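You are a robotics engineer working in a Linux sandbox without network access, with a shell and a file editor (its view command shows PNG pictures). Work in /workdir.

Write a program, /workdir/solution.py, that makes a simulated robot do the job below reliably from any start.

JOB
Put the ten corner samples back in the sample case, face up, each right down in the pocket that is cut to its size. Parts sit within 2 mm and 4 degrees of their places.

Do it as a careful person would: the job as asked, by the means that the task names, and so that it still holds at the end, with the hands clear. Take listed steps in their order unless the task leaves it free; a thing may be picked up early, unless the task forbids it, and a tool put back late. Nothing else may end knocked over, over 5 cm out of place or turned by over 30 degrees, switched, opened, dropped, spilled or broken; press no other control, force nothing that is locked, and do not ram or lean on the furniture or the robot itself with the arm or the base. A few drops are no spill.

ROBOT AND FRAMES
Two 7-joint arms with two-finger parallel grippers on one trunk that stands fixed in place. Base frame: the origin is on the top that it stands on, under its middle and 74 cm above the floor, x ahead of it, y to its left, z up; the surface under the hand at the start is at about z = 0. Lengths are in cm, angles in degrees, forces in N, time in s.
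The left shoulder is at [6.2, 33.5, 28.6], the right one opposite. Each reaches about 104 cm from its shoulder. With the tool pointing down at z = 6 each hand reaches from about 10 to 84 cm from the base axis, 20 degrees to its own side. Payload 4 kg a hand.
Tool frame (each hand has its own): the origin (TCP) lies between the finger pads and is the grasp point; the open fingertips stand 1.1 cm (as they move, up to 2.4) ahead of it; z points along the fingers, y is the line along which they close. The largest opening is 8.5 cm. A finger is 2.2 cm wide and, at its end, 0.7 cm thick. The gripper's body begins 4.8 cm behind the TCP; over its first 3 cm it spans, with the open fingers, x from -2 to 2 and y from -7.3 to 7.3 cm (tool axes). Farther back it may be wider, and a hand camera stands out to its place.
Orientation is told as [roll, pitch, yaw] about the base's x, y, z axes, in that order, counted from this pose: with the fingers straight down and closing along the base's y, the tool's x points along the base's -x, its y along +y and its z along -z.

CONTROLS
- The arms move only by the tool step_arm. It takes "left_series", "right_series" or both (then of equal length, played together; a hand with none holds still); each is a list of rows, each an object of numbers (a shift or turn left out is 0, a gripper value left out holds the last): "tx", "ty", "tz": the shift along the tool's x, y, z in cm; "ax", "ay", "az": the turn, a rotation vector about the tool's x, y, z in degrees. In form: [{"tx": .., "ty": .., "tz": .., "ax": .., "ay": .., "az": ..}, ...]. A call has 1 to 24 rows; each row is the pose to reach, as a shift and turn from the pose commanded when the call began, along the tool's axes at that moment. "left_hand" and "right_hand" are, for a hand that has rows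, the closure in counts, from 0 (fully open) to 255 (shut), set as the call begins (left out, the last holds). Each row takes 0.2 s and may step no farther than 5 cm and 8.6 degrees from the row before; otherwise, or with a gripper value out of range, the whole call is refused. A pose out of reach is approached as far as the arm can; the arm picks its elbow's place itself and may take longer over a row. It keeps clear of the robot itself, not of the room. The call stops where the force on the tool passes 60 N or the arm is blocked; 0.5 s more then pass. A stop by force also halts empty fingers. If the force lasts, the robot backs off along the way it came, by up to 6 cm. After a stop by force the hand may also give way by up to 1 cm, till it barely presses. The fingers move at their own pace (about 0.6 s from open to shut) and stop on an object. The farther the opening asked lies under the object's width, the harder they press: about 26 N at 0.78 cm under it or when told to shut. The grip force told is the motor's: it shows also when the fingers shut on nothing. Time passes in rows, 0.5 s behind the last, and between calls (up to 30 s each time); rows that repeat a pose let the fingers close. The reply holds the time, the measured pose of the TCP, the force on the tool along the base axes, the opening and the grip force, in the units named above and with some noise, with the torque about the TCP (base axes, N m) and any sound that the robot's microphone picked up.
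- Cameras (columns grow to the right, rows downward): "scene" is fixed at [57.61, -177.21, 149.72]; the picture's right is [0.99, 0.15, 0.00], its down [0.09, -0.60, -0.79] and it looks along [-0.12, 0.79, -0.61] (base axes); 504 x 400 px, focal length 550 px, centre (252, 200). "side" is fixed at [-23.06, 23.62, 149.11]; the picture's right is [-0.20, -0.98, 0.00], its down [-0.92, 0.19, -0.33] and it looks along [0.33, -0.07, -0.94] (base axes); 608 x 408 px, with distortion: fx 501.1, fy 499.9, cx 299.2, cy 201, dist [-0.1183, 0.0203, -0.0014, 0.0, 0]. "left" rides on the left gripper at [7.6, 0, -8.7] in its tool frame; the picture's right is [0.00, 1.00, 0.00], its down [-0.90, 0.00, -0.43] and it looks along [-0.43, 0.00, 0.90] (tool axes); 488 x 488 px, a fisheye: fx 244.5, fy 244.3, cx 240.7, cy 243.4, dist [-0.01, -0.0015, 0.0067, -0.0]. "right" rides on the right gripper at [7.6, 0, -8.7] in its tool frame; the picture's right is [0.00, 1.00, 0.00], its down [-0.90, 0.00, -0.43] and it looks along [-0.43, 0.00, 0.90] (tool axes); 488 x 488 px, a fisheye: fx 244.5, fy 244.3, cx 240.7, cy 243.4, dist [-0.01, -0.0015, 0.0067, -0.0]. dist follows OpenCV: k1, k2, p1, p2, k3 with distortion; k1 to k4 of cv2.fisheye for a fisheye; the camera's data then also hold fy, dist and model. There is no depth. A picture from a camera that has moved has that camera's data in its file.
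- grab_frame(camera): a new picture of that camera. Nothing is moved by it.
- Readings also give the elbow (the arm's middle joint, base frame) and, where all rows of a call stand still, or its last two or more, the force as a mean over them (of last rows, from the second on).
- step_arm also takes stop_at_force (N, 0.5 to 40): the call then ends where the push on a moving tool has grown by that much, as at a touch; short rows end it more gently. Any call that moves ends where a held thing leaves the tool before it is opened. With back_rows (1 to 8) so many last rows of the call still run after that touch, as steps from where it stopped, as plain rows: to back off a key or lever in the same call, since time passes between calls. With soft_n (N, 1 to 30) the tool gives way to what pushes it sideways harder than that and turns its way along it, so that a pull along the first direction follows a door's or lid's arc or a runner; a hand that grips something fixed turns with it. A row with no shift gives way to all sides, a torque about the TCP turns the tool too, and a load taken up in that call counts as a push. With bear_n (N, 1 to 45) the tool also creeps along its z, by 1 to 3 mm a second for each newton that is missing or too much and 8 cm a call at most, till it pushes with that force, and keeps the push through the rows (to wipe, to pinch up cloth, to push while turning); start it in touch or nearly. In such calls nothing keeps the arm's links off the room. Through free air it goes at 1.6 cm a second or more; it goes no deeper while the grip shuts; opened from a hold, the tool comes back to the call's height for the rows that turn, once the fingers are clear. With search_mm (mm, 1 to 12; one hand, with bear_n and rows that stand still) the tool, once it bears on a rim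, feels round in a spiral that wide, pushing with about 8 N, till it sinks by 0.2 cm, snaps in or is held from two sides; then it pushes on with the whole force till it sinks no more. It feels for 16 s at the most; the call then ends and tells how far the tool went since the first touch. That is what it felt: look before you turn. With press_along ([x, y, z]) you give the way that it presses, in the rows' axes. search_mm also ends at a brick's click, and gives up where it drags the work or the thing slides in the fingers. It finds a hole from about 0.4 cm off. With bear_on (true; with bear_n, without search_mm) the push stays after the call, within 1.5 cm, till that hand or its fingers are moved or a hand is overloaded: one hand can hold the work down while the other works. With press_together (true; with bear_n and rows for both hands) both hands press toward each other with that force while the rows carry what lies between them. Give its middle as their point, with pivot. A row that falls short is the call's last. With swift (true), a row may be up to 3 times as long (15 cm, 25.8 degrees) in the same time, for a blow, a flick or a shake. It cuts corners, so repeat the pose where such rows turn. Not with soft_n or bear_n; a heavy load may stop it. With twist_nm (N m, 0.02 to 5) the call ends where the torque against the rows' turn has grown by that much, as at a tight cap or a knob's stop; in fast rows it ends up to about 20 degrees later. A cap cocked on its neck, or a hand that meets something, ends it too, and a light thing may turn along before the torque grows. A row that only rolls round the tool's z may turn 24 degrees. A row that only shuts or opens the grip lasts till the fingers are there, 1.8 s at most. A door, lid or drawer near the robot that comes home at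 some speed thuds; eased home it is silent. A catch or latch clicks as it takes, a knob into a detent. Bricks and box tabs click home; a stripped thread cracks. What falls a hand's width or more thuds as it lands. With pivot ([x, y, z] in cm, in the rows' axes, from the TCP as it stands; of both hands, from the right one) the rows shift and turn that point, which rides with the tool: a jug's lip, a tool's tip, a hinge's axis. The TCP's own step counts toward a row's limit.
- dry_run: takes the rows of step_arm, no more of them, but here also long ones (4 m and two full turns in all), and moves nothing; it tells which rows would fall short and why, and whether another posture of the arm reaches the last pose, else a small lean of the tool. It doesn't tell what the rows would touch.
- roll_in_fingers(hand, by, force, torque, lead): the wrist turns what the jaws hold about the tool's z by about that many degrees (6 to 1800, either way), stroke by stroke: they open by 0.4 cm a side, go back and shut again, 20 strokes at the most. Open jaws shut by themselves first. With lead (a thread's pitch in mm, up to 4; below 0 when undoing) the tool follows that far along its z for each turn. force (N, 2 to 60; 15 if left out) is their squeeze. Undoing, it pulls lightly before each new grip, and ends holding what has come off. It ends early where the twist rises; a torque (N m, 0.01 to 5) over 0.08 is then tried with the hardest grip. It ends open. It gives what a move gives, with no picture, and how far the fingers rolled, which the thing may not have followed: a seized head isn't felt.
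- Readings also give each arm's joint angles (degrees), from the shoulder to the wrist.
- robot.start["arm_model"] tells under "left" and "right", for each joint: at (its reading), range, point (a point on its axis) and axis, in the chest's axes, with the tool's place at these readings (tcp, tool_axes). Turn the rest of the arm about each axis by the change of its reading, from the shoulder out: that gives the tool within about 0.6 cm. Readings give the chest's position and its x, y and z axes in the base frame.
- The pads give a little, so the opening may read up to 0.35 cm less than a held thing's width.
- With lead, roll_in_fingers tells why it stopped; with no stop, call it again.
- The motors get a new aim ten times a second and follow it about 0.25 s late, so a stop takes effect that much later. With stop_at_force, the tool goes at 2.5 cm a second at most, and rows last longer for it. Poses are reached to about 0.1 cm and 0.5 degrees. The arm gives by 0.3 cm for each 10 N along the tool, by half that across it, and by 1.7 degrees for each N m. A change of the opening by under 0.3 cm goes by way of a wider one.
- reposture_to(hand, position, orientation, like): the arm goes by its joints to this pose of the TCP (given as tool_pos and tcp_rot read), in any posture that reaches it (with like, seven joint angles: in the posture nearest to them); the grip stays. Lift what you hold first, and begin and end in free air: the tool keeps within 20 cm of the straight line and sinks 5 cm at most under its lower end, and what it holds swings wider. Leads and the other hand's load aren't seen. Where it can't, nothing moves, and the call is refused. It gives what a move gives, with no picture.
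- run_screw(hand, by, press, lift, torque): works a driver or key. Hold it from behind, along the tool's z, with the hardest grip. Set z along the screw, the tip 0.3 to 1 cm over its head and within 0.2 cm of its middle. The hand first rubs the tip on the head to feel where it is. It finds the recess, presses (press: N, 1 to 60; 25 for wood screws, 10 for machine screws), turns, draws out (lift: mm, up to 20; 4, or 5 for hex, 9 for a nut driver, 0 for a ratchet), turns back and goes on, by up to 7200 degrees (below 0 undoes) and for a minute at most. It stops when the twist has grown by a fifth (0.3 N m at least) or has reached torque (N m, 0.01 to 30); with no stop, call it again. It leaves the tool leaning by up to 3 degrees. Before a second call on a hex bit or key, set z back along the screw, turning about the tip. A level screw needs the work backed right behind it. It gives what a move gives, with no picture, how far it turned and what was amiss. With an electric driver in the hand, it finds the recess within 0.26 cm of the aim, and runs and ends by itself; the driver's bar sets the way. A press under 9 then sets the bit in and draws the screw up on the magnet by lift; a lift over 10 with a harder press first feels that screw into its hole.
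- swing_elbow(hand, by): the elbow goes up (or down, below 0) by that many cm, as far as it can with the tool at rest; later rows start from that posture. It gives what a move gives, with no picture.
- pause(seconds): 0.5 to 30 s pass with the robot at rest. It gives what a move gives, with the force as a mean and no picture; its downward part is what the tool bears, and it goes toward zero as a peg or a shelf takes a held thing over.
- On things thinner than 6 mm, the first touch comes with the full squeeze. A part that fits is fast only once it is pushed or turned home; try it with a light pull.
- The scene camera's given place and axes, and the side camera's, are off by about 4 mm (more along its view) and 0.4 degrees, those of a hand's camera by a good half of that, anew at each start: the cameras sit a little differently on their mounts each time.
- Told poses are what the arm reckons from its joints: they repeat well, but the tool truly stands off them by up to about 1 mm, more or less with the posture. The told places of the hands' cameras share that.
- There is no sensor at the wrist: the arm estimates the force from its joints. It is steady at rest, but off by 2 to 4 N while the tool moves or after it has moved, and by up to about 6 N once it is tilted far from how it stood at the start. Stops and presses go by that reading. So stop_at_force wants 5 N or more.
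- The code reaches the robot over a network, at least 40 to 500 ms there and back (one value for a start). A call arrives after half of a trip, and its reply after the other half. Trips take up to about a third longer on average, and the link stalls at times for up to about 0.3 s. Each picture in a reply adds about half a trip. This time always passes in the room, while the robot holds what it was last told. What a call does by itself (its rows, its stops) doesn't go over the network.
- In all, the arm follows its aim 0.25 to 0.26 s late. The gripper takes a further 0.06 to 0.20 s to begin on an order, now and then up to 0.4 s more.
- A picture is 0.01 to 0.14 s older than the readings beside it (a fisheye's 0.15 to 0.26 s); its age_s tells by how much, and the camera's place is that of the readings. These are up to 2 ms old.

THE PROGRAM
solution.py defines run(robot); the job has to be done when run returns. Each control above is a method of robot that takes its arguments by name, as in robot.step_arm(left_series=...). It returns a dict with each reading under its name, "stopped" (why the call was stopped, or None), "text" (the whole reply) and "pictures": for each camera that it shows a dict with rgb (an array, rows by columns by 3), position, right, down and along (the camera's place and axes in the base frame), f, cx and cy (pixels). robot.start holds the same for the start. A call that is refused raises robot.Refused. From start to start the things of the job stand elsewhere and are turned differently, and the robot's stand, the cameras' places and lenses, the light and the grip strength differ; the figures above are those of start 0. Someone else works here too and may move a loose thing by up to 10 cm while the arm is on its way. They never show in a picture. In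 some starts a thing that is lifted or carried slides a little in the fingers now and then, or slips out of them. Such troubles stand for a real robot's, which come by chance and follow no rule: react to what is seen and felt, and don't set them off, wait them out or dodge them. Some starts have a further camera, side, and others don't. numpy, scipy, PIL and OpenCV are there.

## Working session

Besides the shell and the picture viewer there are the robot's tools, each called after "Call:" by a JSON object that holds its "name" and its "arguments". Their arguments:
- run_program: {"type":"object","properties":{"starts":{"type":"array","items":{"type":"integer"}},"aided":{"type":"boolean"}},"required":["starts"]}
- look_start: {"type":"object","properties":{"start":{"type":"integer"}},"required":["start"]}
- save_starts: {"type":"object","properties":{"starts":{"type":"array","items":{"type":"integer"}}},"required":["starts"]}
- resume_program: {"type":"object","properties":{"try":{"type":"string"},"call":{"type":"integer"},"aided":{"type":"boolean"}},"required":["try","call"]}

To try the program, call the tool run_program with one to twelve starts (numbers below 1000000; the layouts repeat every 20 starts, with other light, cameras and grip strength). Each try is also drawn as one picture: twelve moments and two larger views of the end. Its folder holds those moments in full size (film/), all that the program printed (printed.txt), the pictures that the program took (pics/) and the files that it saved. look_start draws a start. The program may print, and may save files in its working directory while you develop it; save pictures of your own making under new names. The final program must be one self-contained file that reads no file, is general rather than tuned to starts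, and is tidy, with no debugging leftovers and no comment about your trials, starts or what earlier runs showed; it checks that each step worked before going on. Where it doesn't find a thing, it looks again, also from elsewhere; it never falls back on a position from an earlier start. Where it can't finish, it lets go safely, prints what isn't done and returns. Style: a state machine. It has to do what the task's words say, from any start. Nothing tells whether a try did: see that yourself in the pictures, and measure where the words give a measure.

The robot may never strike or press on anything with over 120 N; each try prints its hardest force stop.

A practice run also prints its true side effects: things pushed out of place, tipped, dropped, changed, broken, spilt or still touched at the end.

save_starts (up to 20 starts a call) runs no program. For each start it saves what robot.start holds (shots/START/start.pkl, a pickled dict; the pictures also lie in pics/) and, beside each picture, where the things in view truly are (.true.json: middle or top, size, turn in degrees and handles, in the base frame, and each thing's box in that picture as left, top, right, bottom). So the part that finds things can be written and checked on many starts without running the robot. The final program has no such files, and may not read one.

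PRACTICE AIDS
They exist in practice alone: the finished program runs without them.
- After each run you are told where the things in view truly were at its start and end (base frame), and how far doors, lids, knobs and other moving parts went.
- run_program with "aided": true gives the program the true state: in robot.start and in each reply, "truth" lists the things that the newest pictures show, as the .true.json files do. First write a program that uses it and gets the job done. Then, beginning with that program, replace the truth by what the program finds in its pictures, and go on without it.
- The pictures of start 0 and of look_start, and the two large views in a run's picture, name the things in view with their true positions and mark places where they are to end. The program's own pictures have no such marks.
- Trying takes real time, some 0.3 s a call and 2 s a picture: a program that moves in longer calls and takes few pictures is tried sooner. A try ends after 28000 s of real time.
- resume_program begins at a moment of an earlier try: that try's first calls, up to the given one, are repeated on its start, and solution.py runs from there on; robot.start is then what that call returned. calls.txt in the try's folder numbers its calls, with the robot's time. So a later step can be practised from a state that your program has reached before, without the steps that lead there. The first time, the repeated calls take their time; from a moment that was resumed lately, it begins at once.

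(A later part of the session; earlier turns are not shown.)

Call:
{"name": "run_program", "arguments": {"starts": [1,15], "aided": true}}

```text
start 1: the program crashed; ended at 341 s after 401 calls; force stops 0; side effects: none; picture: runs/007_start1/film.png
truly, at the start (base frame, cm): gilt corner sample middle [30.0, -31.4, 2.0], turned 178.0 degrees; walnut corner sample middle [42.5, 15.5, 1.9], turned -135.0 degrees; black corner sample middle [42.3, 28.6, 2.0], turned -77.0 degrees; oak corner sample middle [38.5, -45.0, 1.8], turned -45.0 degrees; silver corner sample middle [25.3, 32.6, 1.8], turned -65.0 degrees; red corner sample middle [29.3, 15.7, 1.9], turned -135.0 degrees; white corner sample middle [49.6, -32.9, 1.8], turned -98.0 degrees; blue corner sample middle [53.1, -43.4, 1.8], turned 30.0 degrees; green corner sample middle [60.3, 21.8, 1.1], turned 165.0 degrees; cherry corner sample middle [20.9, -45.0, 2.0], turned 2.0 degrees; sample case middle [37.5, -8.0, 1.8], turned -90.0 degrees; cream work board middle [37.5, -8.0, 0.5], turned -90.0 degrees; sample case leaflet middle [64.5, -8.0, 13.3], turned -90.0 degrees
truly, at the end (base frame, cm): gilt corner sample middle [43.4, 0.5, 3.5], turned -135.0 degrees; walnut corner sample middle [47.5, 19.8, 1.9], turned -148.0 degrees; black corner sample middle [42.3, 28.6, 2.0], turned -77.0 degrees; oak corner sample middle [38.5, -45.0, 1.8], turned -45.0 degrees; silver corner sample middle [25.3, 32.6, 1.8], turned -65.0 degrees; red corner sample middle [30.8, 2.1, 2.9], turned -135.0 degrees; white corner sample middle [30.7, -4.0, 2.8], turned -135.0 degrees; blue corner sample middle [53.1, -43.4, 1.8], turned 30.0 degrees; green corner sample middle [60.3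, 21.8, 1.1], turned 165.0 degrees; cherry corner sample middle [20.9, -45.0, 2.0], turned 2.0 degrees; sample case middle [37.6, -8.0, 1.8], turned -90.0 degrees; cream work board middle [37.5, -8.0, 0.5], turned -90.0 degrees; sample case leaflet middle [64.5, -8.0, 13.3], turned -90.0 degrees
truly, parts that move: screw press platen slides from 0 (shut) to 60 (open) mm: 0 at the start, 0 to 0 on the way, 0 at the end
r(self, state.name.lower())()
  File "solution.py", line 1312, in g
    try: return f(s)
                ~^^^
  File "solution.py", line 1010, in measure
    self.refit(other)
    ~~~~~~~~~~^^^^^^^
  File "solution.py", line 1185, in refit
    score, pose = max((measure_sample(self.views, sample, self.leaflet, at_height(middle[:2], height))
                  ~~~^^^^^^^^^^^^^^^^^^^^^^^^^^^^^^^^^^^^^^^^^^^^^^^^^^^^^^^^^^^^^^^^^^^^^^^^^^^^^^^^^
                       for height in heights), key=lambda sighting: sighting.score)
                       ^^^^^^^^^^^^^^^^^^^^^^^^^^^^^^^^^^^^^^^^^^^^^^^^^^^^^^^^^^^^
  File "solution.py", line 1185, in <genexpr>
    score, pose = max((measure_sample(self.views, sample, self.leaflet, at_height(middle[:2], height))
                       ~~~~~~~~~~~~~~^^^^^^^^^^^^^^^^^^^^^^^^^^^^^^^^^^^^^^^^^^^^^^^^^^^^^^^^^^^^^^^^^
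  File "solution.py", line 1337, in measure_sample
    _q[0]=1;r=_ms(views,sm,*a);_q[0]=0
              ~~~^^^^^^^^^^^^^
  File "solution.py", line 594, in measure_sample
    return max((fit_sample(views, sample, lying_near(sample, pose)) for score, pose in rough if score > least),
               key=lambda sighting: sighting.score)
  File "solution.py", line 594, in <genexpr>
    return max((fit_sample(views, sample, lying_near(sample, pose)) for score, pose in rough if score > least),
                ~~~~~~~~~~^^^^^^^^^^^^^^^^^^^^^^^^^^^^^^^^^^^^^^^^^
  File "solution.py", line 1331, in fit_sample
    r=_fs(views,sm,b,*a,**k)
  File "solution.py", line 571, in fit_sample
    change = search_pose(views, sample, belief, change, reach, rng)
  File "solution.py", line 551, in search_pose
    edges, merits, _ = zip(*(outline_scan(view, sample, belief.at(change), reach) for view in views))
                       ~~~^^^^^^^^^^^^^^^^^^^^^^^^^^^^^^^^^^^^^^^^^^^^^^^^^^^^^^^^^^^^^^^^^^^^^^^^^^^
  File "solution.py", line 551, in <genexpr>
    edges, merits, _ = zip(*(outline_scan(view, sample, belief.at(change), reach) for view in views))
                             ~~~~~~~~~~~~^^^^^^^^^^^^^^^^^^^^^^^^^^^^^^^^^^^^^^^^
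  File "solution.py", line 539, in outline_scan
    chance = read(paint(view, sample), lines[shows]).mean(2)
             ~~~~^^^^^^^^^^^^^^^^^^^^^^^^^^^^^^^^^^^
  File "solution.py", line 192, in read
    values = cv2.remap(image, rows, None, cv2.INTER_LINEAR)
cv2.error: OpenCV(4.12.0) /io/opencv/modules/imgproc/src/imgwarp.cpp:1703: error: (-215:Assertion failed) !_map1.empty() in function 'remap'

start 15: the program ran to its end; ended at 1797 s after 1807 calls; force stops 0; side effects: none; picture: runs/007_start15/film.png
truly, at the start (base frame, cm): gilt corner sample middle [29.3, -41.5, 2.0], turned 45.0 degrees; walnut corner sample middle [42.5, 5.5, 1.9], turned -135.0 degrees; black corner sample middle [38.5, 19.0, 2.0], turned -45.0 degrees; oak corner sample middle [35.6, -57.5, 1.8], turned 108.0 degrees; silver corner sample middle [18.6, 17.9, 1.4], turned -89.0 degrees; red corner sample middle [29.3, 5.7, 1.9], turned -135.0 degrees; white corner sample middle [45.9, -40.9, 1.8], turned -14.0 degrees; blue corner sample middle [49.5, -55.0, 1.8], turned -45.0 degrees; green corner sample middle [53.1, 21.2, 2.0], turned -38.0 degrees; cherry corner sample middle [10.8, -49.7, 1.1], turned -57.0 degrees; sample case leaflet middle [64.5, -18.0, 13.3], turned -90.0 degrees; sample case middle [37.5, -18.0, 1.8], turned -90.0 degrees; cream work board middle [37.5, -18.0, 0.5], turned -90.0 degrees
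truly, at the end (base frame, cm): gilt corner sample middle [42.9, -9.0, 3.0], turned -135.0 degrees; walnut corner sample middle [42.9, -15.4, 2.9], turned -136.0 degrees; black corner sample middle [42.9, -21.2, 3.0], turned -135.0 degrees; oak corner sample middle [42.9, -26.6, 2.8], turned -135.0 degrees; silver corner sample middle [42.8, -31.6, 2.8], turned -135.0 degrees; red corner sample middle [26.7, 15.4, 1.9], turned 120.0 degrees; white corner sample middle [45.9, -40.9, 1.8], turned -14.0 degrees; blue corner sample middle [49.5, -55.0, 1.8], turned -45.0 degrees; green corner sample middle [30.5, -24.6, 3.0], turned -135.0 degrees; cherry corner sample middle [30.5, -29.2, 3.0], turned -136.0 degrees; sketchbook middle [27.0, 73.0, 14.7], turned -2.0 degrees; sample case middle [37.3, -18.0, 1.8], turned -90.0 degrees; cream work board middle [37.5, -18.0, 0.5], turned -90.0 degrees; screw press platen middle [57.0, 76.0, 23.4], slid to 0.0 (shut 0.0, open 6.0)
truly, parts that move: screw press platen slides from 0 (shut) to 60 (open) mm: 0 at the start, 0 to 0 on the way, 0 at the end
CHECK: the gilt sample is not right down in its pocket
CHECK: the gilt sample is not right down in its pocket
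CHECK: the gilt sample is not right down in its pocket
CHECK: the gilt sample is not right down in its pocket
PLAN: there is no way to grip the white sample
PLAN: there is no way to grip the white sample
PLAN: there is no way to grip the white sample
PLAN: there is no way to grip the white sample
PLAN: there is no way to grip the white sample
PLAN: there is no way to grip the white sample
PLAN: there is no way to grip the white sample
PLAN: there is no way to grip the white sample
PLAN: there is no way to grip the blue sample
PLAN: there is no way to grip the blue sample
PLAN: there is no way to grip the blue sample
PLAN: there is no way to grip the blue sample
PLAN: there is no way to grip the blue sample
PLAN: there is no way to grip the blue sample
PLAN: there is no way to grip the blue sample
PLAN: there is no way to grip the blue sample
CHECK: the black sample is not right down in its pocket
PICK: the fingers met something beside the black sample
CHECK: the black sample is not right down in its pocket
CHECK: the black sample is not right down in its pocket
CHECK: the black sample is not right down in its pocket
CARRY: the green sample sits badly in the fingers
CARRY: the cherry sample has slipped
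CARRY: the cherry sample has slipped
Not in their pockets: red, white, blue
```

```bash
cd /workdir; grep -v "  spot" runs/007_start1/log.txt | cut -c1-190 | sed -n 1,150p
```

```text
   0.0 FIND_CASE None left
   0.0 CALIBRATE None left
   5.2    step 19 [32. 44. 30.] off 0.05 0.15 F [0.3, -1.7, -1.0] w 8.51 [-40  -2 -16 110  -1  72  91]
   6.1    elbow [4.4, 32.31, 70.61] [-40  -2 -16 110  -1  72  91]
  11.5    step 24 [36.8 -5.2 15.8] off 0.03 0.33 F [-0.8, 0.2, 0.3] w 8.51 [ 43  24   1 106  -1  50 -33]
  13.9    step 9 [34.4 -3.1 13. ] off 0.07 0.35 F [-0.9, -0.7, 0.7] w 8.51 [ 56  27  14 108  -9  46 -82]
  17.6    step 15 [34.4 -5.5  9.9] off 0.10 0.11 F [-0.8, -0.3, 0.5] w 8.51 [ 36  29 -10 113   8  38  -8]
  19.8    step 7 [ 33.1 -19.7  10. ] off 0.03 0.22 F [-1.0, -0.1, 1.1] w 8.51 [ 21  20  -6 130   4  30  -4]
  23.5    step 15 [ 43.3 -15.2  13. ] off 0.08 0.34 F [-2.1, 0.1, -0.1] w 8.51 [  5  30 -29 107  19  48  72]
  27.4    step 12 [ 32. -44.  30.] off 0.03 0.24 F [-0.3, -0.3, 1.1] w 8.51 [-35  -2 -11 110   0  72  91]
  28.3    elbow [4.5, -32.6, 70.61] [-35  -2 -11 110   0  72  91]
  33.1    step 18 [ 33.  -11.8  13.1] off 0.14 0.26 F [-1.1, -1.3, 1.2] w 8.51 [ 58  38  -1  86   1  56 -89]
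  36.4    step 13 [34.   5.3 10. ] off 0.12 0.17 F [0.2, -2.6, -0.6] w 8.51 [ 29  30 -21 113  16  40 -16]
  38.6    step 7 [35.3 -9.8 10. ] off 0.09 0.37 F [-0.2, -1.8, -1.2] w 8.51 [ 42  43 -22  88  19  53 -15]
  42.1    step 14 [44.5 -2.4 13. ] off 0.09 0.26 F [-0.5, -1.5, -0.1] w 8.51 [ 18  46 -44  84  34  63  62]
  42.1   cal [37.54 -8.11] -0.01 leaflet [55.22 -8.05] [64.5, -8.0, 13.3] [ 0.06 -0.3  -0.23  0.1   0.06 -0.06] [ 0.24 -0.01 -0.25  0.01  0.1  -0.09]
  42.1 SEARCH None left
  46.2    step 11 [23.6 15.9 21. ] off 0.04 0.32 F [0.4, -2.0, -0.3] w 8.51 [-32   2 -76 126   3  54  98]
  53.1    step 10 [46.6 27.9 20.9] off 0.12 0.32 F [0.1, -1.4, 0.1] w 8.51 [-26  27 -48 100  22  63  78]
  59.8    step 9 [25.5 35.8 21. ] off 0.07 0.36 F [-0.2, -1.8, 0.4] w 8.51 [-58 -10 -40 133  -8  55 114]
  65.9    step 7 [32. 44. 30.] off 0.05 0.54 F [0.0, -2.2, -0.3] w 8.51 [-62  -1 -38 109  -1  72  92]
  66.8    elbow [4.71, 31.97, 70.62] [-62  -1 -38 109  -1  72  92]
  69.0    step 8 [ 23.6 -32.1  21. ] off 0.04 0.31 F [0.3, 0.7, 0.3] w 8.51 [-22 -12 -20 136  -5  55 108]
  75.4    step 10 [ 46.6 -44.1  21. ] off 0.10 0.22 F [-1.8, -0.9, -0.5] w 8.51 [-26  22 -14  99   6  60  94]
  82.1    step 9 [ 25.5 -52.1  21. ] off 0.03 0.29 F [-0.9, -1.0, 1.0] w 8.51 [-46   3  -1 124   0  53 101]
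  88.3    step 7 [ 32. -44.  30.] off 0.03 0.45 F [-1.2, 0.2, 0.8] w 8.51 [-35  -2 -11 110   0  72  90]
  89.2    elbow [4.5, -32.61, 70.58] [-35  -2 -11 110   0  72  90]
  92.8    step 15 [37.7 -2.1 21. ] off 0.19 0.46 F [-0.5, -0.4, 0.8] w 8.51 [ 14  39 -58  88  34  72  70]
 100.6    step 15 [46.6 43.9 21. ] off 0.11 0.20 F [-0.8, -1.9, -0.3] w 8.51 [-48  29 -48  98  23  63  78]
 100.6 CHOOSE None left
 100.6 MEASURE red left
 106.2    step 1 left_hand=0 [46.6 43.9 21. ] off 0.02 0.10 F [-1.2, -1.6, -0.8] w 8.51 [-48  29 -48  98  23  63  78]
 109.0    step 11 [37.1 19.8 10. ] off 0.09 0.34 F [-0.1, -1.3, -0.3] w 8.51 [-14  34 -52 122  41  43  69]
 111.0    step 6 [27.9 21.7 10. ] off 0.10 0.44 F [0.2, -1.6, 0.0] w 8.51 [-16  25 -55 138  39  34  64]
 111.0   meas red [19, 20] 0.81 err [ 0.06 -0.12  0.01  0.02  0.9   0.  ]
 111.0   meas walnut [19, 20] 0.33 err [ -3.61   4.77  -0.15 179.37   5.78   0.  ]
 111.0 PLAN red left
 111.0    dry every row is in reach
 111.0   grip cost 0.01 yaw 0 lean 0 open 2.5 [4.7  1.4  3.04] spot None
 111.0 PICK red left
 118.8    step 24 [27.1 16.7  8.5] off 0.03 0.43 F [-0.3, -0.5, -0.5] w 8.51 [ 35  19  -2 138   0  23 -74]
 120.0    step 3 [27.1 16.4  8.4] off 0.07 0.29 F [-0.2, -0.9, 0.0] w 8.51 [ 38  20   0 137  -2  23 -81]
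 120.0   fit red [19, 20, 21] 0.80 err [ 0.08 -0.12 -0.04  0.09  0.1   0.  ] chg [-0.01  0.01 -0.03] [-0.57  0.58  0.06]
 120.0   fit red [21] 0.81 err [ 0.09 -0.13 -0.07  0.14  0.09  0.  ] chg [-0.01  0.01 -0.01] [-0.04  0.19  0.05]
 121.5    step 1 left_hand=98 [27.1 16.4  8.4] off 0.01 0.00 F [-0.3, -1.0, 0.0] w 5.25 [ 38  20   0 137  -2  23 -81]
 122.5    step 2 [27.  16.4  6.2] off 0.06 0.09 F [-0.1, -0.4, -0.3] w 5.25 [ 39  24   1 138  -2  18 -81]
 124.5    step 7 stop_at_force=8 [27.1 16.4  3.9] off 0.04 0.15 F [0.6, -1.1, 0.3] w 5.25 [ 38  29   1 139  -2  12 -81]
 124.5   fit red [19, 20, 21, 22] 0.76 err [ 0.07 -0.11 -0.04  0.06  0.11  0.  ] chg [-0.   -0.01  0.  ] [-0.07  0.01 -0.03]
 124.5   fit red [22] 0.73 err [ 0.08 -0.08  0.    0.13  0.24  0.  ] chg [-0.02 -0.02  0.03] [ 0.07 -0.14  0.07]
 126.1    step 1 left_hand=255 [27.1 16.3  3.9] off 0.02 0.00 F [0.4, -1.1, 0.2] w 2.81 [ 38  28   1 139  -2  12 -81]
 127.9    step 6 [27.1 16.4  8.3] off 0.05 0.11 F [-0.4, -2.2, -0.1] w 2.81 [ 37  20  -1 137   0  23 -83]
 127.9 CARRY red left
 130.1    step 8 [25.4 -1.7  8.1] off 0.12 0.21 F [-0.5, -1.3, -0.3] w 2.81 [  61   31    1  114   -2   35 -104]
 130.1   fit red [23] 0.97 err [ 0.01 -0.11 -0.03 -0.03  0.42  0.  ] chg [ 0.04  0.07 -0.08] [ 0.05 -0.2   0.03]
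 130.1   case 23 [37.57 -8.07  0.01] 0.03 247
 130.1   case 23 [37.56 -8.08 -0.01] -0.04 38
 130.1 INSERT red left
 132.0    step 5 [28.4  2.9  8.2] off 0.04 0.28 F [-1.1, -1.7, -1.0] w 2.81 in seat [-0.01 -0.03  3.34] [-0.26  0.11  0.01]
 133.6    step 5 stop_at_force=8 [28.4  2.9  6.3] off 0.04 0.31 F [0.3, -1.3, 0.0] w 2.81 in seat [-0.03 -0.03  1.5 ] [0.04 0.31 0.01]
 133.6   fit red [24] 0.82 err [-0.02 -0.12 -0.01 -0.2   1.85  0.  ] chg [0.01 0.08 0.02] [-0.08  1.54  0.2 ]
 134.8    step 2 [28.5  2.9  5.8] off 0.08 0.28 F [-0.7, -0.8, 0.0] w 2.81 in seat [-0.04  0.07  0.92] [ 0.18 -0.16  0.14]
 135.8    step 2 [28.3  2.9  5.8] off 0.09 0.28 F [-0.2, -0.7, -0.5] w 2.81 in seat [ 0.05 -0.03  0.96] [ 0.18 -0.16  0.14]
 136.8    step 2 [28.4  2.9  5.7] off 0.08 0.69 F [-0.1, -1.0, -0.3] w 2.81 in seat [ 0.04 -0.03  0.84] [-0.53  0.24 -0.37]
 137.8    step 2 [28.4  2.9  5.7] off 0.03 0.28 F [-0.1, -2.1, 0.1] w 2.81 in seat [-0.02  0.02  0.87] [ 0.18 -0.16  0.14]
 140.3    STOP stopped in row 10 (left hand): the force on the tool changed by as much as was asked; the 
 140.3    step 11 stop_at_force=6 [28.4  2.9  4.8] off 0.59 0.27 F [0.3, -1.6, 1.5] w 2.81 in seat [ 0.    0.01 -0.  ] [0.17 0.14 0.14]
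 141.5    step 1 left_hand=153 [28.4  2.9  4.8] off 0.01 0.00 F [0.7, -1.8, 0.6] w 3.4 [ 52  33   0 120  -3  27 -95]
 143.3    step 6 [28.4  2.9  9.4] off 0.06 0.00 F [-1.0, -0.6, -0.6] w 3.4 [ 53  27   1 118  -2  35 -95]
 143.3 CHECK red left
 144.7    step 1 left_hand=0 [28.4  2.9  9.4] off 0.02 0.00 F [-0.9, -0.8, -0.6] w 8.51 [ 53  27   1 118  -2  35 -95]
 146.3    step 5 [32.2 -0.5  9. ] off 0.02 0.22 F [-0.8, -0.8, 0.2] w 8.51 [ 53  32   2 108  -2  40 -95]
 148.4    step 6 [22.3  0.9  9. ] off 0.07 0.17 F [0.4, -2.0, -0.7] w 8.51 [  64   26    2  120   -2   33 -106]
 148.4   fit red [25, 26] 0.73 err [ 0.1  -0.07  0.04  0.33  1.18  0.  ] chg [-0.    0.03  0.02] [ 0.6  -1.01  0.38]
 148.4 CHOOSE red left
 153.9    step 18 [31.9 44.  30.1] off 0.13 0.21 F [0.5, -3.3, -0.3] w 8.51 [ 61 -16  69 112  16  74  70]
 154.9    elbow [1.88, 40.51, 69.79] [ 55 -12  67 112  12  73  75]
 154.9 MEASURE gilt right
 155.7    step 1 right_hand=0 [ 32. -44.  30.] off 0.00 0.00 F [-1.6, 0.1, 0.4] w 8.51 [-35  -2 -11 110   0  72  90]
 158.4    step 9 [ 29.7 -37.9  10. ] off 0.06 0.13 F [-0.7, -0.4, 0.9] w 8.51 [-25  16 -16 139  10  26 108]
 160.4    step 6 [ 36.  -30.9  10. ] off 0.05 0.19 F [-1.2, -0.7, -0.9] w 8.51 [ -9  21 -16 130  11  31  91]
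 160.4   meas gilt [27, 28] 0.93 err [ 0.03  0.01 -0.21 -0.05  0.8   0.  ]
 160.4 PLAN gilt right
 160.4    dry every row is in reach
 160.4   grip cost 0.01 yaw 90 lean 0 open 2.5 [1.5  4.9  3.03] spot None
 160.4 PICK gilt right
 163.5    step 6 [ 32.9 -31.9   8.3] off 0.03 0.47 F [-0.9, -0.3, 1.3] w 8.51 [ -5  21  -9 136   9  24  75]
 163.5   fit gilt [27, 28, 29] 0.83 err [ 0.04  0.01 -0.18 -0.18  1.64  0.  ] chg [-0.02 -0.   -0.01] [ 0.63 -0.74 -0.12]
 163.5   fit gilt [29] 0.85 err [ 0.06  0.01 -0.15 -0.25  1.82  0.  ] chg [-0.02  0.01  0.01] [ 0.11 -0.17 -0.07]
 165.1    step 1 right_hand=92 [ 32.9 -31.9   8.3] off 0.01 0.00 F [-1.1, -0.4, 1.3] w 5.41 [ -5  21  -9 136   9  24  75]
 166.0    step 2 [ 33.  -31.9   6. ] off 0.05 0.42 F [-1.2, -1.0, 1.2] w 5.41 [ -1  25  -6 137  12  20  72]
 168.0    step 7 stop_at_force=8 [ 33.  -31.9   3.8] off 0.09 0.33 F [-0.7, -0.7, 1.3] w 5.45 [  0  29  -4 138  13  14  71]
 168.0   fit gilt [27, 28, 29, 30] 0.87 err [ 0.05 -0.01 -0.17 -0.34  1.81  0.  ] chg [-0.01  0.03 -0.  ] [-0.4  -0.68 -0.15]
 168.0   fit gilt [30] 0.90 err [ 0.05 -0.08 -0.22 -0.56  1.54  0.  ] chg [-0.02  0.08 -0.01] [-0.49  0.04 -0.22]
 170.1    step 1 right_hand=255 [ 33.  -31.9   3.8] off 0.03 0.00 F [-0.7, -0.9, 1.0] w 3.0 [  0  29  -4 138  13  14  71]
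 171.9    step 6 [ 32.9 -32.    8.3] off 0.05 0.45 F [-2.2, 0.6, -1.6] w 3.0 [ -5  20 -10 137  10  23  74]
 171.9 CARRY gilt right
 174.9    step 12 [48.5 -2.4  8.4] off 0.16 0.56 F [-1.3, -1.0, -0.2] w 3.0 [ 23  44 -22  88  19  50  84]
 174.9   fit gilt [31] 0.92 err [ 0.09 -0.05 -0.08 -0.48  0.95  2.  ] chg [-0.06  0.02 -0.08] [ 0.13 -0.74  0.07]
 174.9   case 31 [37.52 -8.03 -0.04] -0.01 210
 174.9   case 31 [37.51 -8.03  0.03] -0.07 44
 174.9 INSERT gilt right
 176.8    step 5 [45.4  2.7  8.2] off 0.11 0.40 F [-0.3, -1.1, -0.6] w 0.0 in seat [ 0.07 -0.06  3.24] [-0.03 -0.06  0.4 ]
 176.8 !!! Setback the gilt sample has slipped
 176.8 RECOVER gilt right
 177.6    STOP stopped in row 1 (right hand): the held thing left the tool; the commanded pose is now the
 177.6    step 1 [45.4  2.7  8.2] off 0.02 0.00 F [-0.3, -1.3, -0.3] w 0.0 [ 29  46 -22  86  19  52  79]
 178.8    step 3 [45.4  2.8 10. ] off 0.05 0.00 F [-2.0, 0.6, -0.6] w 0.0 [ 29  44 -22  85  18  55  79]
 178.8 CHOOSE gilt right
 178.8 SEARCH gilt right
 180.6    step 6 [45.3  2.8 21.1] off 0.08 0.35 F [1.1, 0.2, 0.6] w 0.0 [ 27  37 -27  76  17  70  88]
 180.6 CHOOSE gilt right
 185.9    step 16 [ 32.  -43.9  30.1] off 0.14 0.31 F [-0.1, -0.1, 0.6] w 0.0 [-20  -2   3 110   0  72  90]
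 186.8    elbow [4.11, -32.91, 70.6] [-20  -2   3 110   0  72  90]
 186.8 MEASURE gilt left
 187.6    step 1 left_hand=0 [32.  43.9 30.1] off 0.01 0.00 F [0.5, -1.6, -1.1] w 8.51 [ 55 -12  66 112  12  73  75]
 191.4    step 16 [51.7  3.9 10. ] off 0.04 0.33 F [-0.1, -2.5, -0.6] w 8.51 [ 53  47  38  84 -31  59 130]
 193.3    step 6 [42.6  6.7 10.1] off 0.09 0.23 F [0.2, -0.5, -0.7] w 8.51 [ 61  38  38 103 -30  50 131]
 193.3   meas gilt [33, 34] 0.82 err [ 0.02 -0.05 -0.05  0.39  1.26  0.  ]
 193.3   meas gilt [33, 34] 0.83 err [ 0.02 -0.05 -0.05  0.39  1.28  0.  ]
 193.3 PLAN gilt left
 193.3    dry left hand would fall short: row 13, 14, 15, 16, 17, 18, 19 (row 13: joint 6, 7 at its end (1 is at the shoulder); short by 0.0 cm and 35.0 degrees; another posture of the arm r
 193.3    dry left hand would fall short: row 13, 14, 15, 16, 17, 18, 19 (row 13: joint 6, 7 at its end (1 is at the shoulder); short by 0.0 cm and 35.0 degrees; another posture of the arm r
 193.3    dry left hand would fall short: row 13, 14, 15, 16, 17, 18 (row 13: joint 7 at its end (1 is at the shoulder); short by 0.0 cm and 38.0 degrees; another posture of the arm reaches 
 193.3    dry left hand would fall short: row 13, 14, 15, 16, 17, 18 (row 13: joint 6, 7 at its end (1 is at the shoulder); short by 0.1 cm and 33.0 degrees; another posture of the arm reach
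 193.3    dry left hand would fall short: row 13, 14, 15, 16, 17, 18, 19 (row 13: joint 6, 7 at its end (1 is at the shoulder); short by 0.0 cm and 34.0 degrees; another posture of the arm r
 193.3    dry left hand would fall short: row 13, 14, 15, 16, 17, 18 (row 13: joint 7 at its end (1 is at the shoulder); short by 0.0 cm and 38.0 degrees; another posture of the arm reaches 
 193.3    dry left hand would fall short: row 13, 14, 15, 16, 17, 18 (row 13: joint 6, 7 at its end (1 is at the shoulder); short by 0.1 cm and 33.0 degrees; another posture of the arm reach
 193.3    dry left hand would fall short: row 13, 14, 15, 16, 17, 18, 19 (row 13: joint 6, 7 at its end (1 is at the shoulder); short by 0.0 cm and 34.0 degrees; another posture of the arm r
 193.3    dry left hand would fall short: row 14, 15, 16, 17, 18, 19, 20 (row 14: joint 6, 7 at its end (1 is at the shoulder); short by 0.1 cm and 39.0 degrees; another posture of the arm r
 193.3    dry left hand would fall short: row 14, 15, 16, 17, 18, 19, 20 (row 14: joint 6, 7 at its end (1 is at the shoulder); short by 0.0 cm and 31.0 degrees; another posture of the arm r
 193.3    dry left hand would fall short: row 13, 14, 15, 16, 17, 18 (row 13: joint 6, 7 at its end (1 is at the shoulder); short by 0.1 cm and 36.0 degrees; another posture of the arm reach
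 193.3    dry left hand would fall short: row 13, 14, 15, 16, 17, 18 (row 13: joint 6, 7 at its end (1 is at the shoulder); short by 0.0 cm and 32.0 degrees; another posture of the arm reach
 193.3    dry left hand would fall short: row 13, 14, 15, 16, 17, 18, 19 (row 13: joint 6, 7 at its end (1 is at the shoulder); short by 0.0 cm and 33.0 degrees; another posture of the arm r
 193.3    dry left hand would fall short: row 13, 14, 15, 16, 17, 18, 19 (row 13: joint 6, 7 at its end (1 is at the shoulder); short by 0.0 cm and 35.0 degrees; another posture of the arm r
 193.3    dry left hand would fall short: row 14, 15, 16, 17, 18, 19, 20 (row 14: joint 6, 7 at its end (1 is at the shoulder); short by 0.1 cm and 39.0 degrees; another posture of the arm r
 193.3    dry left hand would fall short: row 9, 10, 11, 12 (row 9: joint 6, 7 at its end (1 is at the shoulder); short by 0.0 cm and 35.0 degrees; another posture of the arm reaches the las
 193.3    dry left hand would fall short: row 9, 10, 11, 12 (row 9: joint 6, 7 at its end (1 is at the shoulder); short by 0.0 cm and 35.0 degrees; another posture of the arm reaches the las
 193.3    dry left hand would fall short: row 9, 10, 11, 12, 13 (row 9: joint 7 at its end (1 is at the shoulder); short by 0.0 cm and 38.0 degrees; another posture of the arm reaches the la
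 193.3    dry left hand would fall short: row 9, 10, 11, 12, 13 (row 9: joint 6, 7 at its end (1 is at the shoulder); short by 0.1 cm and 33.0 degrees; another posture of the arm reaches the
 193.3    dry left hand would fall short: row 9, 10, 11, 12 (row 9: joint 6, 7 at its end (1 is at the shoulder); short by 0.0 cm and 34.0 degrees; another posture of the arm reaches the las
 193.3    dry left hand would fall short: row 9, 10, 11, 12, 13 (row 9: joint 7 at its end (1 is at the shoulder); short by 0.0 cm and 38.0 degrees; another posture of the arm reaches the la
 193.3    dry left hand would fall short: row 9, 10, 11, 12, 13 (row 9: joint 6, 7 at its end (1 is at the shoulder); short by 0.1 cm and 33.0 degrees; another posture of the arm reaches the
 193.3    dry left hand would fall short: row 9, 10, 11, 12 (row 9: joint 6, 7 at its end (1 is at the shoulder); short by 0.0 cm and 34.0 degrees; another posture of the arm reaches the las
 193.3    dry left hand would fall short: row 7, 8, 9, 10, 11 (row 7: joint 6, 7 at its end (1 is at the shoulder); short by 0.1 cm and 39.0 degrees; another posture of the arm reaches the l
 193.3    dry left hand would fall short: row 7, 8, 9, 10, 11 (row 7: joint 6, 7 at its end (1 is at the shoulder); short by 0.2 cm and 31.0 degrees; another posture of the arm reaches the l
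 193.3    dry left hand would fall short: row 9, 10, 11, 12, 13 (row 9: joint 6, 7 at its end (1 is at the shoulder); short by 0.1 cm and 36.0 degrees; another posture of the arm reaches the
 193.3    dry left hand would fall short: row 9, 10, 11, 12, 13 (row 9: joint 6, 7 at its end (1 is at the shoulder); short by 0.0 cm and 32.0 degrees; another posture of the arm reaches the
 193.3    dry left hand would fall short: row 9, 10, 11, 12 (row 9: joint 6, 7 at its end (1 is at the shoulder); short by 0.0 cm and 33.0 degrees; another posture of the arm reaches the las
 193.3    dry left hand would fall short: row 9, 10, 11, 12 (row 9: joint 6, 7 at its end (1 is at the shoulder); short by 0.0 cm and 35.0 degrees; another posture of the arm reaches the las
 193.3    dry left hand would fall short: row 7, 8, 9, 10, 11 (row 7: joint 6, 7 at its end (1 is at the shoulder); short by 0.1 cm and 39.0 degrees; another posture of the arm reaches the l
```

```bash
cd /workdir && grep -v "   step.*\]$\|   dry\|elbow" runs/007_start1/log.txt | grep -v "^ *[0-9.]* [A-Z_]* [a-zA-Z]* [a-z]*$" | awk '$1>193 || /spot/' | cut -c1-150 | head -90
```

```text
  46.2   spot red 11 0.88 [ 0.16 -0.12  0.1  -1.    0.    0.  ]
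  46.2   spot walnut 11 0.57 [-0.05 -0.05  0.1  -1.    0.    0.  ]
  53.1   spot red 12 0.80 [ 0.1  -0.23  0.1  -1.    0.    0.  ]
  53.1   spot walnut 12 0.89 [ 0.14 -0.15  0.1  -1.    0.    0.  ]
  53.1   spot black 12 0.82 [ 0.33 -0.12  0.   -3.    0.    0.  ]
  53.1   spot green 12 0.89 [-0.41 -0.1   0.9  -5.    0.    0.  ]
  53.1   spot silver 12 0.44 [  -6.37   -3.39    0.2  -175.      0.      0.  ]
  59.8   spot red 13 0.91 [ 0.07  0.04  0.1  -1.    0.    0.  ]
  59.8   spot white 13 0.40 [-25.69  65.82   0.2   26.     0.     0.  ]
  59.8   spot walnut 13 0.70 [-0.1   0.38  0.1   7.    0.    0.  ]
  59.8   spot black 13 0.88 [ 0.05 -0.1   0.   -3.    0.    0.  ]
  59.8   spot silver 13 0.45 [ -6.56  -2.6    0.2  177.     0.     0.  ]
  69.0   spot gilt 14 0.93 [-0.01 -0.04  0.   -2.    0.    0.  ]
  69.0   spot white 14 0.58 [-0.22 -0.    0.2   2.    0.    0.  ]
  69.0   spot oak 14 0.65 [-0.12  0.31  0.2  -3.    0.    0.  ]
  69.0   spot cherry 14 0.79 [  0.27   0.19   0.   -10.     0.    17.  ]
  75.4   spot gilt 15 0.89 [ 0.14  0.05  0.   -2.    0.    0.  ]
  75.4   spot white 15 0.73 [0.18 0.09 0.2  2.   0.   0.  ]
  75.4   spot blue 15 0.94 [0.24 0.06 0.2  2.   0.   0.  ]
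  75.4   spot oak 15 0.81 [ 0.28  0.15  0.2  -3.    0.    0.  ]
  75.4   spot cherry 15 0.54 [  1.41   0.78   0.   -10.     0.    17.  ]
  75.4   spot silver 15 0.45 [ 24.97 -59.39   0.2  145.     0.     0.  ]
  82.1   spot gilt 16 0.67 [-0.01 -0.05  0.   -2.    0.    0.  ]
  82.1   spot blue 16 0.51 [-3.98 -2.99  0.2  98.    0.    0.  ]
  82.1   spot oak 16 0.74 [ 0.38  0.05  0.2  -3.    0.    0.  ]
  82.1   spot cherry 16 0.72 [ 0.6   0.11  0.   -2.    0.   17.  ]
  92.8   spot red 17 0.76 [ 0.06 -0.18  0.1  -1.    0.    0.  ]
 100.6   spot black 18 0.89 [ 0.19 -0.32  0.    5.    0.    0.  ]
 100.6   spot green 18 0.45 [   1.79    4.78    0.9  -101.      0.      0.  ]
 100.6   spot silver 18 0.77 [-0.45 -0.05  0.2   1.    0.    0.  ]
 111.0   grip cost 0.01 yaw 0 lean 0 open 2.5 [4.7  1.4  3.04] spot None
 160.4   grip cost 0.01 yaw 90 lean 0 open 2.5 [1.5  4.9  3.03] spot None
 180.6   spot gilt 32 0.92 [ 0.33 -0.23 -1.5  -1.    0.    0.  ]
 193.3   meas gilt [33, 34] 0.82 err [ 0.02 -0.05 -0.05  0.39  1.26  0.  ]
 193.3   meas gilt [33, 34] 0.83 err [ 0.02 -0.05 -0.05  0.39  1.28  0.  ]
 193.3 !!! Setback there is no way to grip the gilt sample
 206.5   meas gilt [35, 36] 0.79 err [ 0.   -0.03 -0.06  0.4   0.86  0.  ]
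 206.5   meas gilt [35, 36] 0.80 err [ 0.   -0.03 -0.06  0.36  1.09  0.  ]
 206.5 !!! Setback there is no way to grip the gilt sample
 219.4   meas gilt [37, 38] 0.85 err [ 0.02 -0.05 -0.07  0.22  1.31  0.  ]
 219.4   meas gilt [37, 38] 0.86 err [ 0.01 -0.05 -0.06  0.2   1.29  0.  ]
 219.4 !!! Setback there is no way to grip the gilt sample
 232.2   meas gilt [39, 40] 0.82 err [-0.02 -0.07 -0.02  0.35  1.17  0.  ]
 232.2   meas gilt [39, 40] 0.82 err [-0.02 -0.07 -0.02  0.37  0.99  0.  ]
 232.2 !!! Setback there is no way to grip the gilt sample
 244.8   meas gilt [41, 42] 0.86 err [ 0.01 -0.05 -0.04  0.29  1.36  0.  ]
 244.8   meas gilt [41, 42] 0.86 err [ 0.01 -0.05 -0.04  0.29  1.34  0.  ]
 244.8 !!! Setback there is no way to grip the gilt sample
 257.4   meas gilt [43, 44] 0.82 err [-0.01 -0.04 -0.03  0.39  0.88  0.  ]
 257.4   meas gilt [43, 44] 0.84 err [-0.01 -0.04 -0.03  0.36  1.07  0.  ]
 257.4 !!! Setback there is no way to grip the gilt sample
 270.3   meas gilt [45, 46] 0.83 err [-0.02 -0.03 -0.03  0.31  1.09  0.  ]
 270.3   meas gilt [45, 46] 0.87 err [-0.01 -0.03 -0.03  0.29  1.25  0.  ]
 270.3 !!! Setback there is no way to grip the gilt sample
 288.8   meas white [47, 48] 0.94 err [ 0.06 -0.08  0.04 -0.01  0.39  0.  ]
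 288.8   grip cost 0.01 yaw 0 lean 0 open 2.5 [4.35 1.23 3.06] spot None
 291.8   fit white [47, 48, 49] 0.97 err [ 0.06 -0.06  0.02  0.09  0.17  0.  ] chg [-0.01 -0.01 -0.02] [0.11 0.29 0.1 ]
 291.8   fit white [49] 0.86 err [ 0.04 -0.04  0.02  0.17  0.25  0.  ] chg [-0.02 -0.02  0.  ] [0.1  0.17 0.08]
 296.3   fit white [47, 48, 49, 50] 0.93 err [ 0.05 -0.07  0.03  0.14  0.1   0.  ] chg [ 0.   -0.01  0.01] [-0.11  0.    0.05]
 296.3   fit white [50] 0.89 err [ 0.04 -0.09  0.05  0.28  0.3   0.  ] chg [ 0.03 -0.02  0.02] [-0.15 -0.18  0.14]
 303.1   fit white [51] 0.97 err [0.02 0.01 0.1  0.22 0.41 0.  ] chg [ 0.    0.06 -0.1 ] [-0.01 -0.71 -0.02]
 303.1   case 51 [37.54 -8.11  0.01] -0.04 231
 303.1   case 51 [37.54 -8.11  0.04] 0.01 40
 306.6   fit white [52] 1.00 err [ 0.01  0.04  0.19 -0.16  2.15  1.  ] chg [ 0.09  0.04 -0.1 ] [ 0.02 -2.04 -0.05]
 313.0    STOP stopped in row 8 (right hand): the force on the tool changed by as much as was asked; the 
 322.1    STOP stopped in row 3 (right hand): it sank and bears again, or is held from two sides; the com
 322.1     the right tool went since the first touch [-0.03, 0.03, -0.14]
 329.8   fit white [53, 54] 0.93 err [ 0.08 -0.03  0.04  0.31  1.6   0.  ] chg [-0.03 -0.01  0.05] [-1.13  1.12  0.31]
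 341.0   meas walnut [55, 56] 0.99 err [ 0.18 -0.02  0.01  0.02  0.93  0.  ]
 341.0   meas black [55, 56] 0.64 err [ 0.07  0.76 -0.29  3.08 12.8   0.  ]
 341.0 !!! error OpenCV(4.12.0) /io/opencv/modules/imgproc/src/imgwarp.cpp:1703: error: (-215:Assertion failed) !_map1.empty() in function 'remap'
 341.0 Traceback (most recent call last):
  File "solution.py", line 1349, in run
    try: _run(_Rob(robot))
         ~~~~^^^^^^^^^^^^^
  File "solution.py", line 1273, in run
    Job(robot).run()
    ~~~~~~~~~~~~~~^^
  File "solution.py", line 922, in run
    state = getattr(self, state.name.lower())()
  File "solution.py", line 1312, in g
    try: return f(s)
                ~^^^
  File "solution.py", line 1010, in measure
    self.refit(other)
    ~~~~~~~~~~^^^^^^^
  File "solution.py", line 1185, in refit
    score, pose = max((measure_sample(self.views, sample, self.leaflet, at_height(middle[:2], height))
                  ~~~^^^^^^^^^^^^^^^^^^^^^^^^^^^^^^^^^^^^^^^^^^^^^^^^^^^^^^^^^^^^^^^^^^^^^^^^^^^^^^^^^
                       for height in heights), key=lambda sighting: sighting.score)
```

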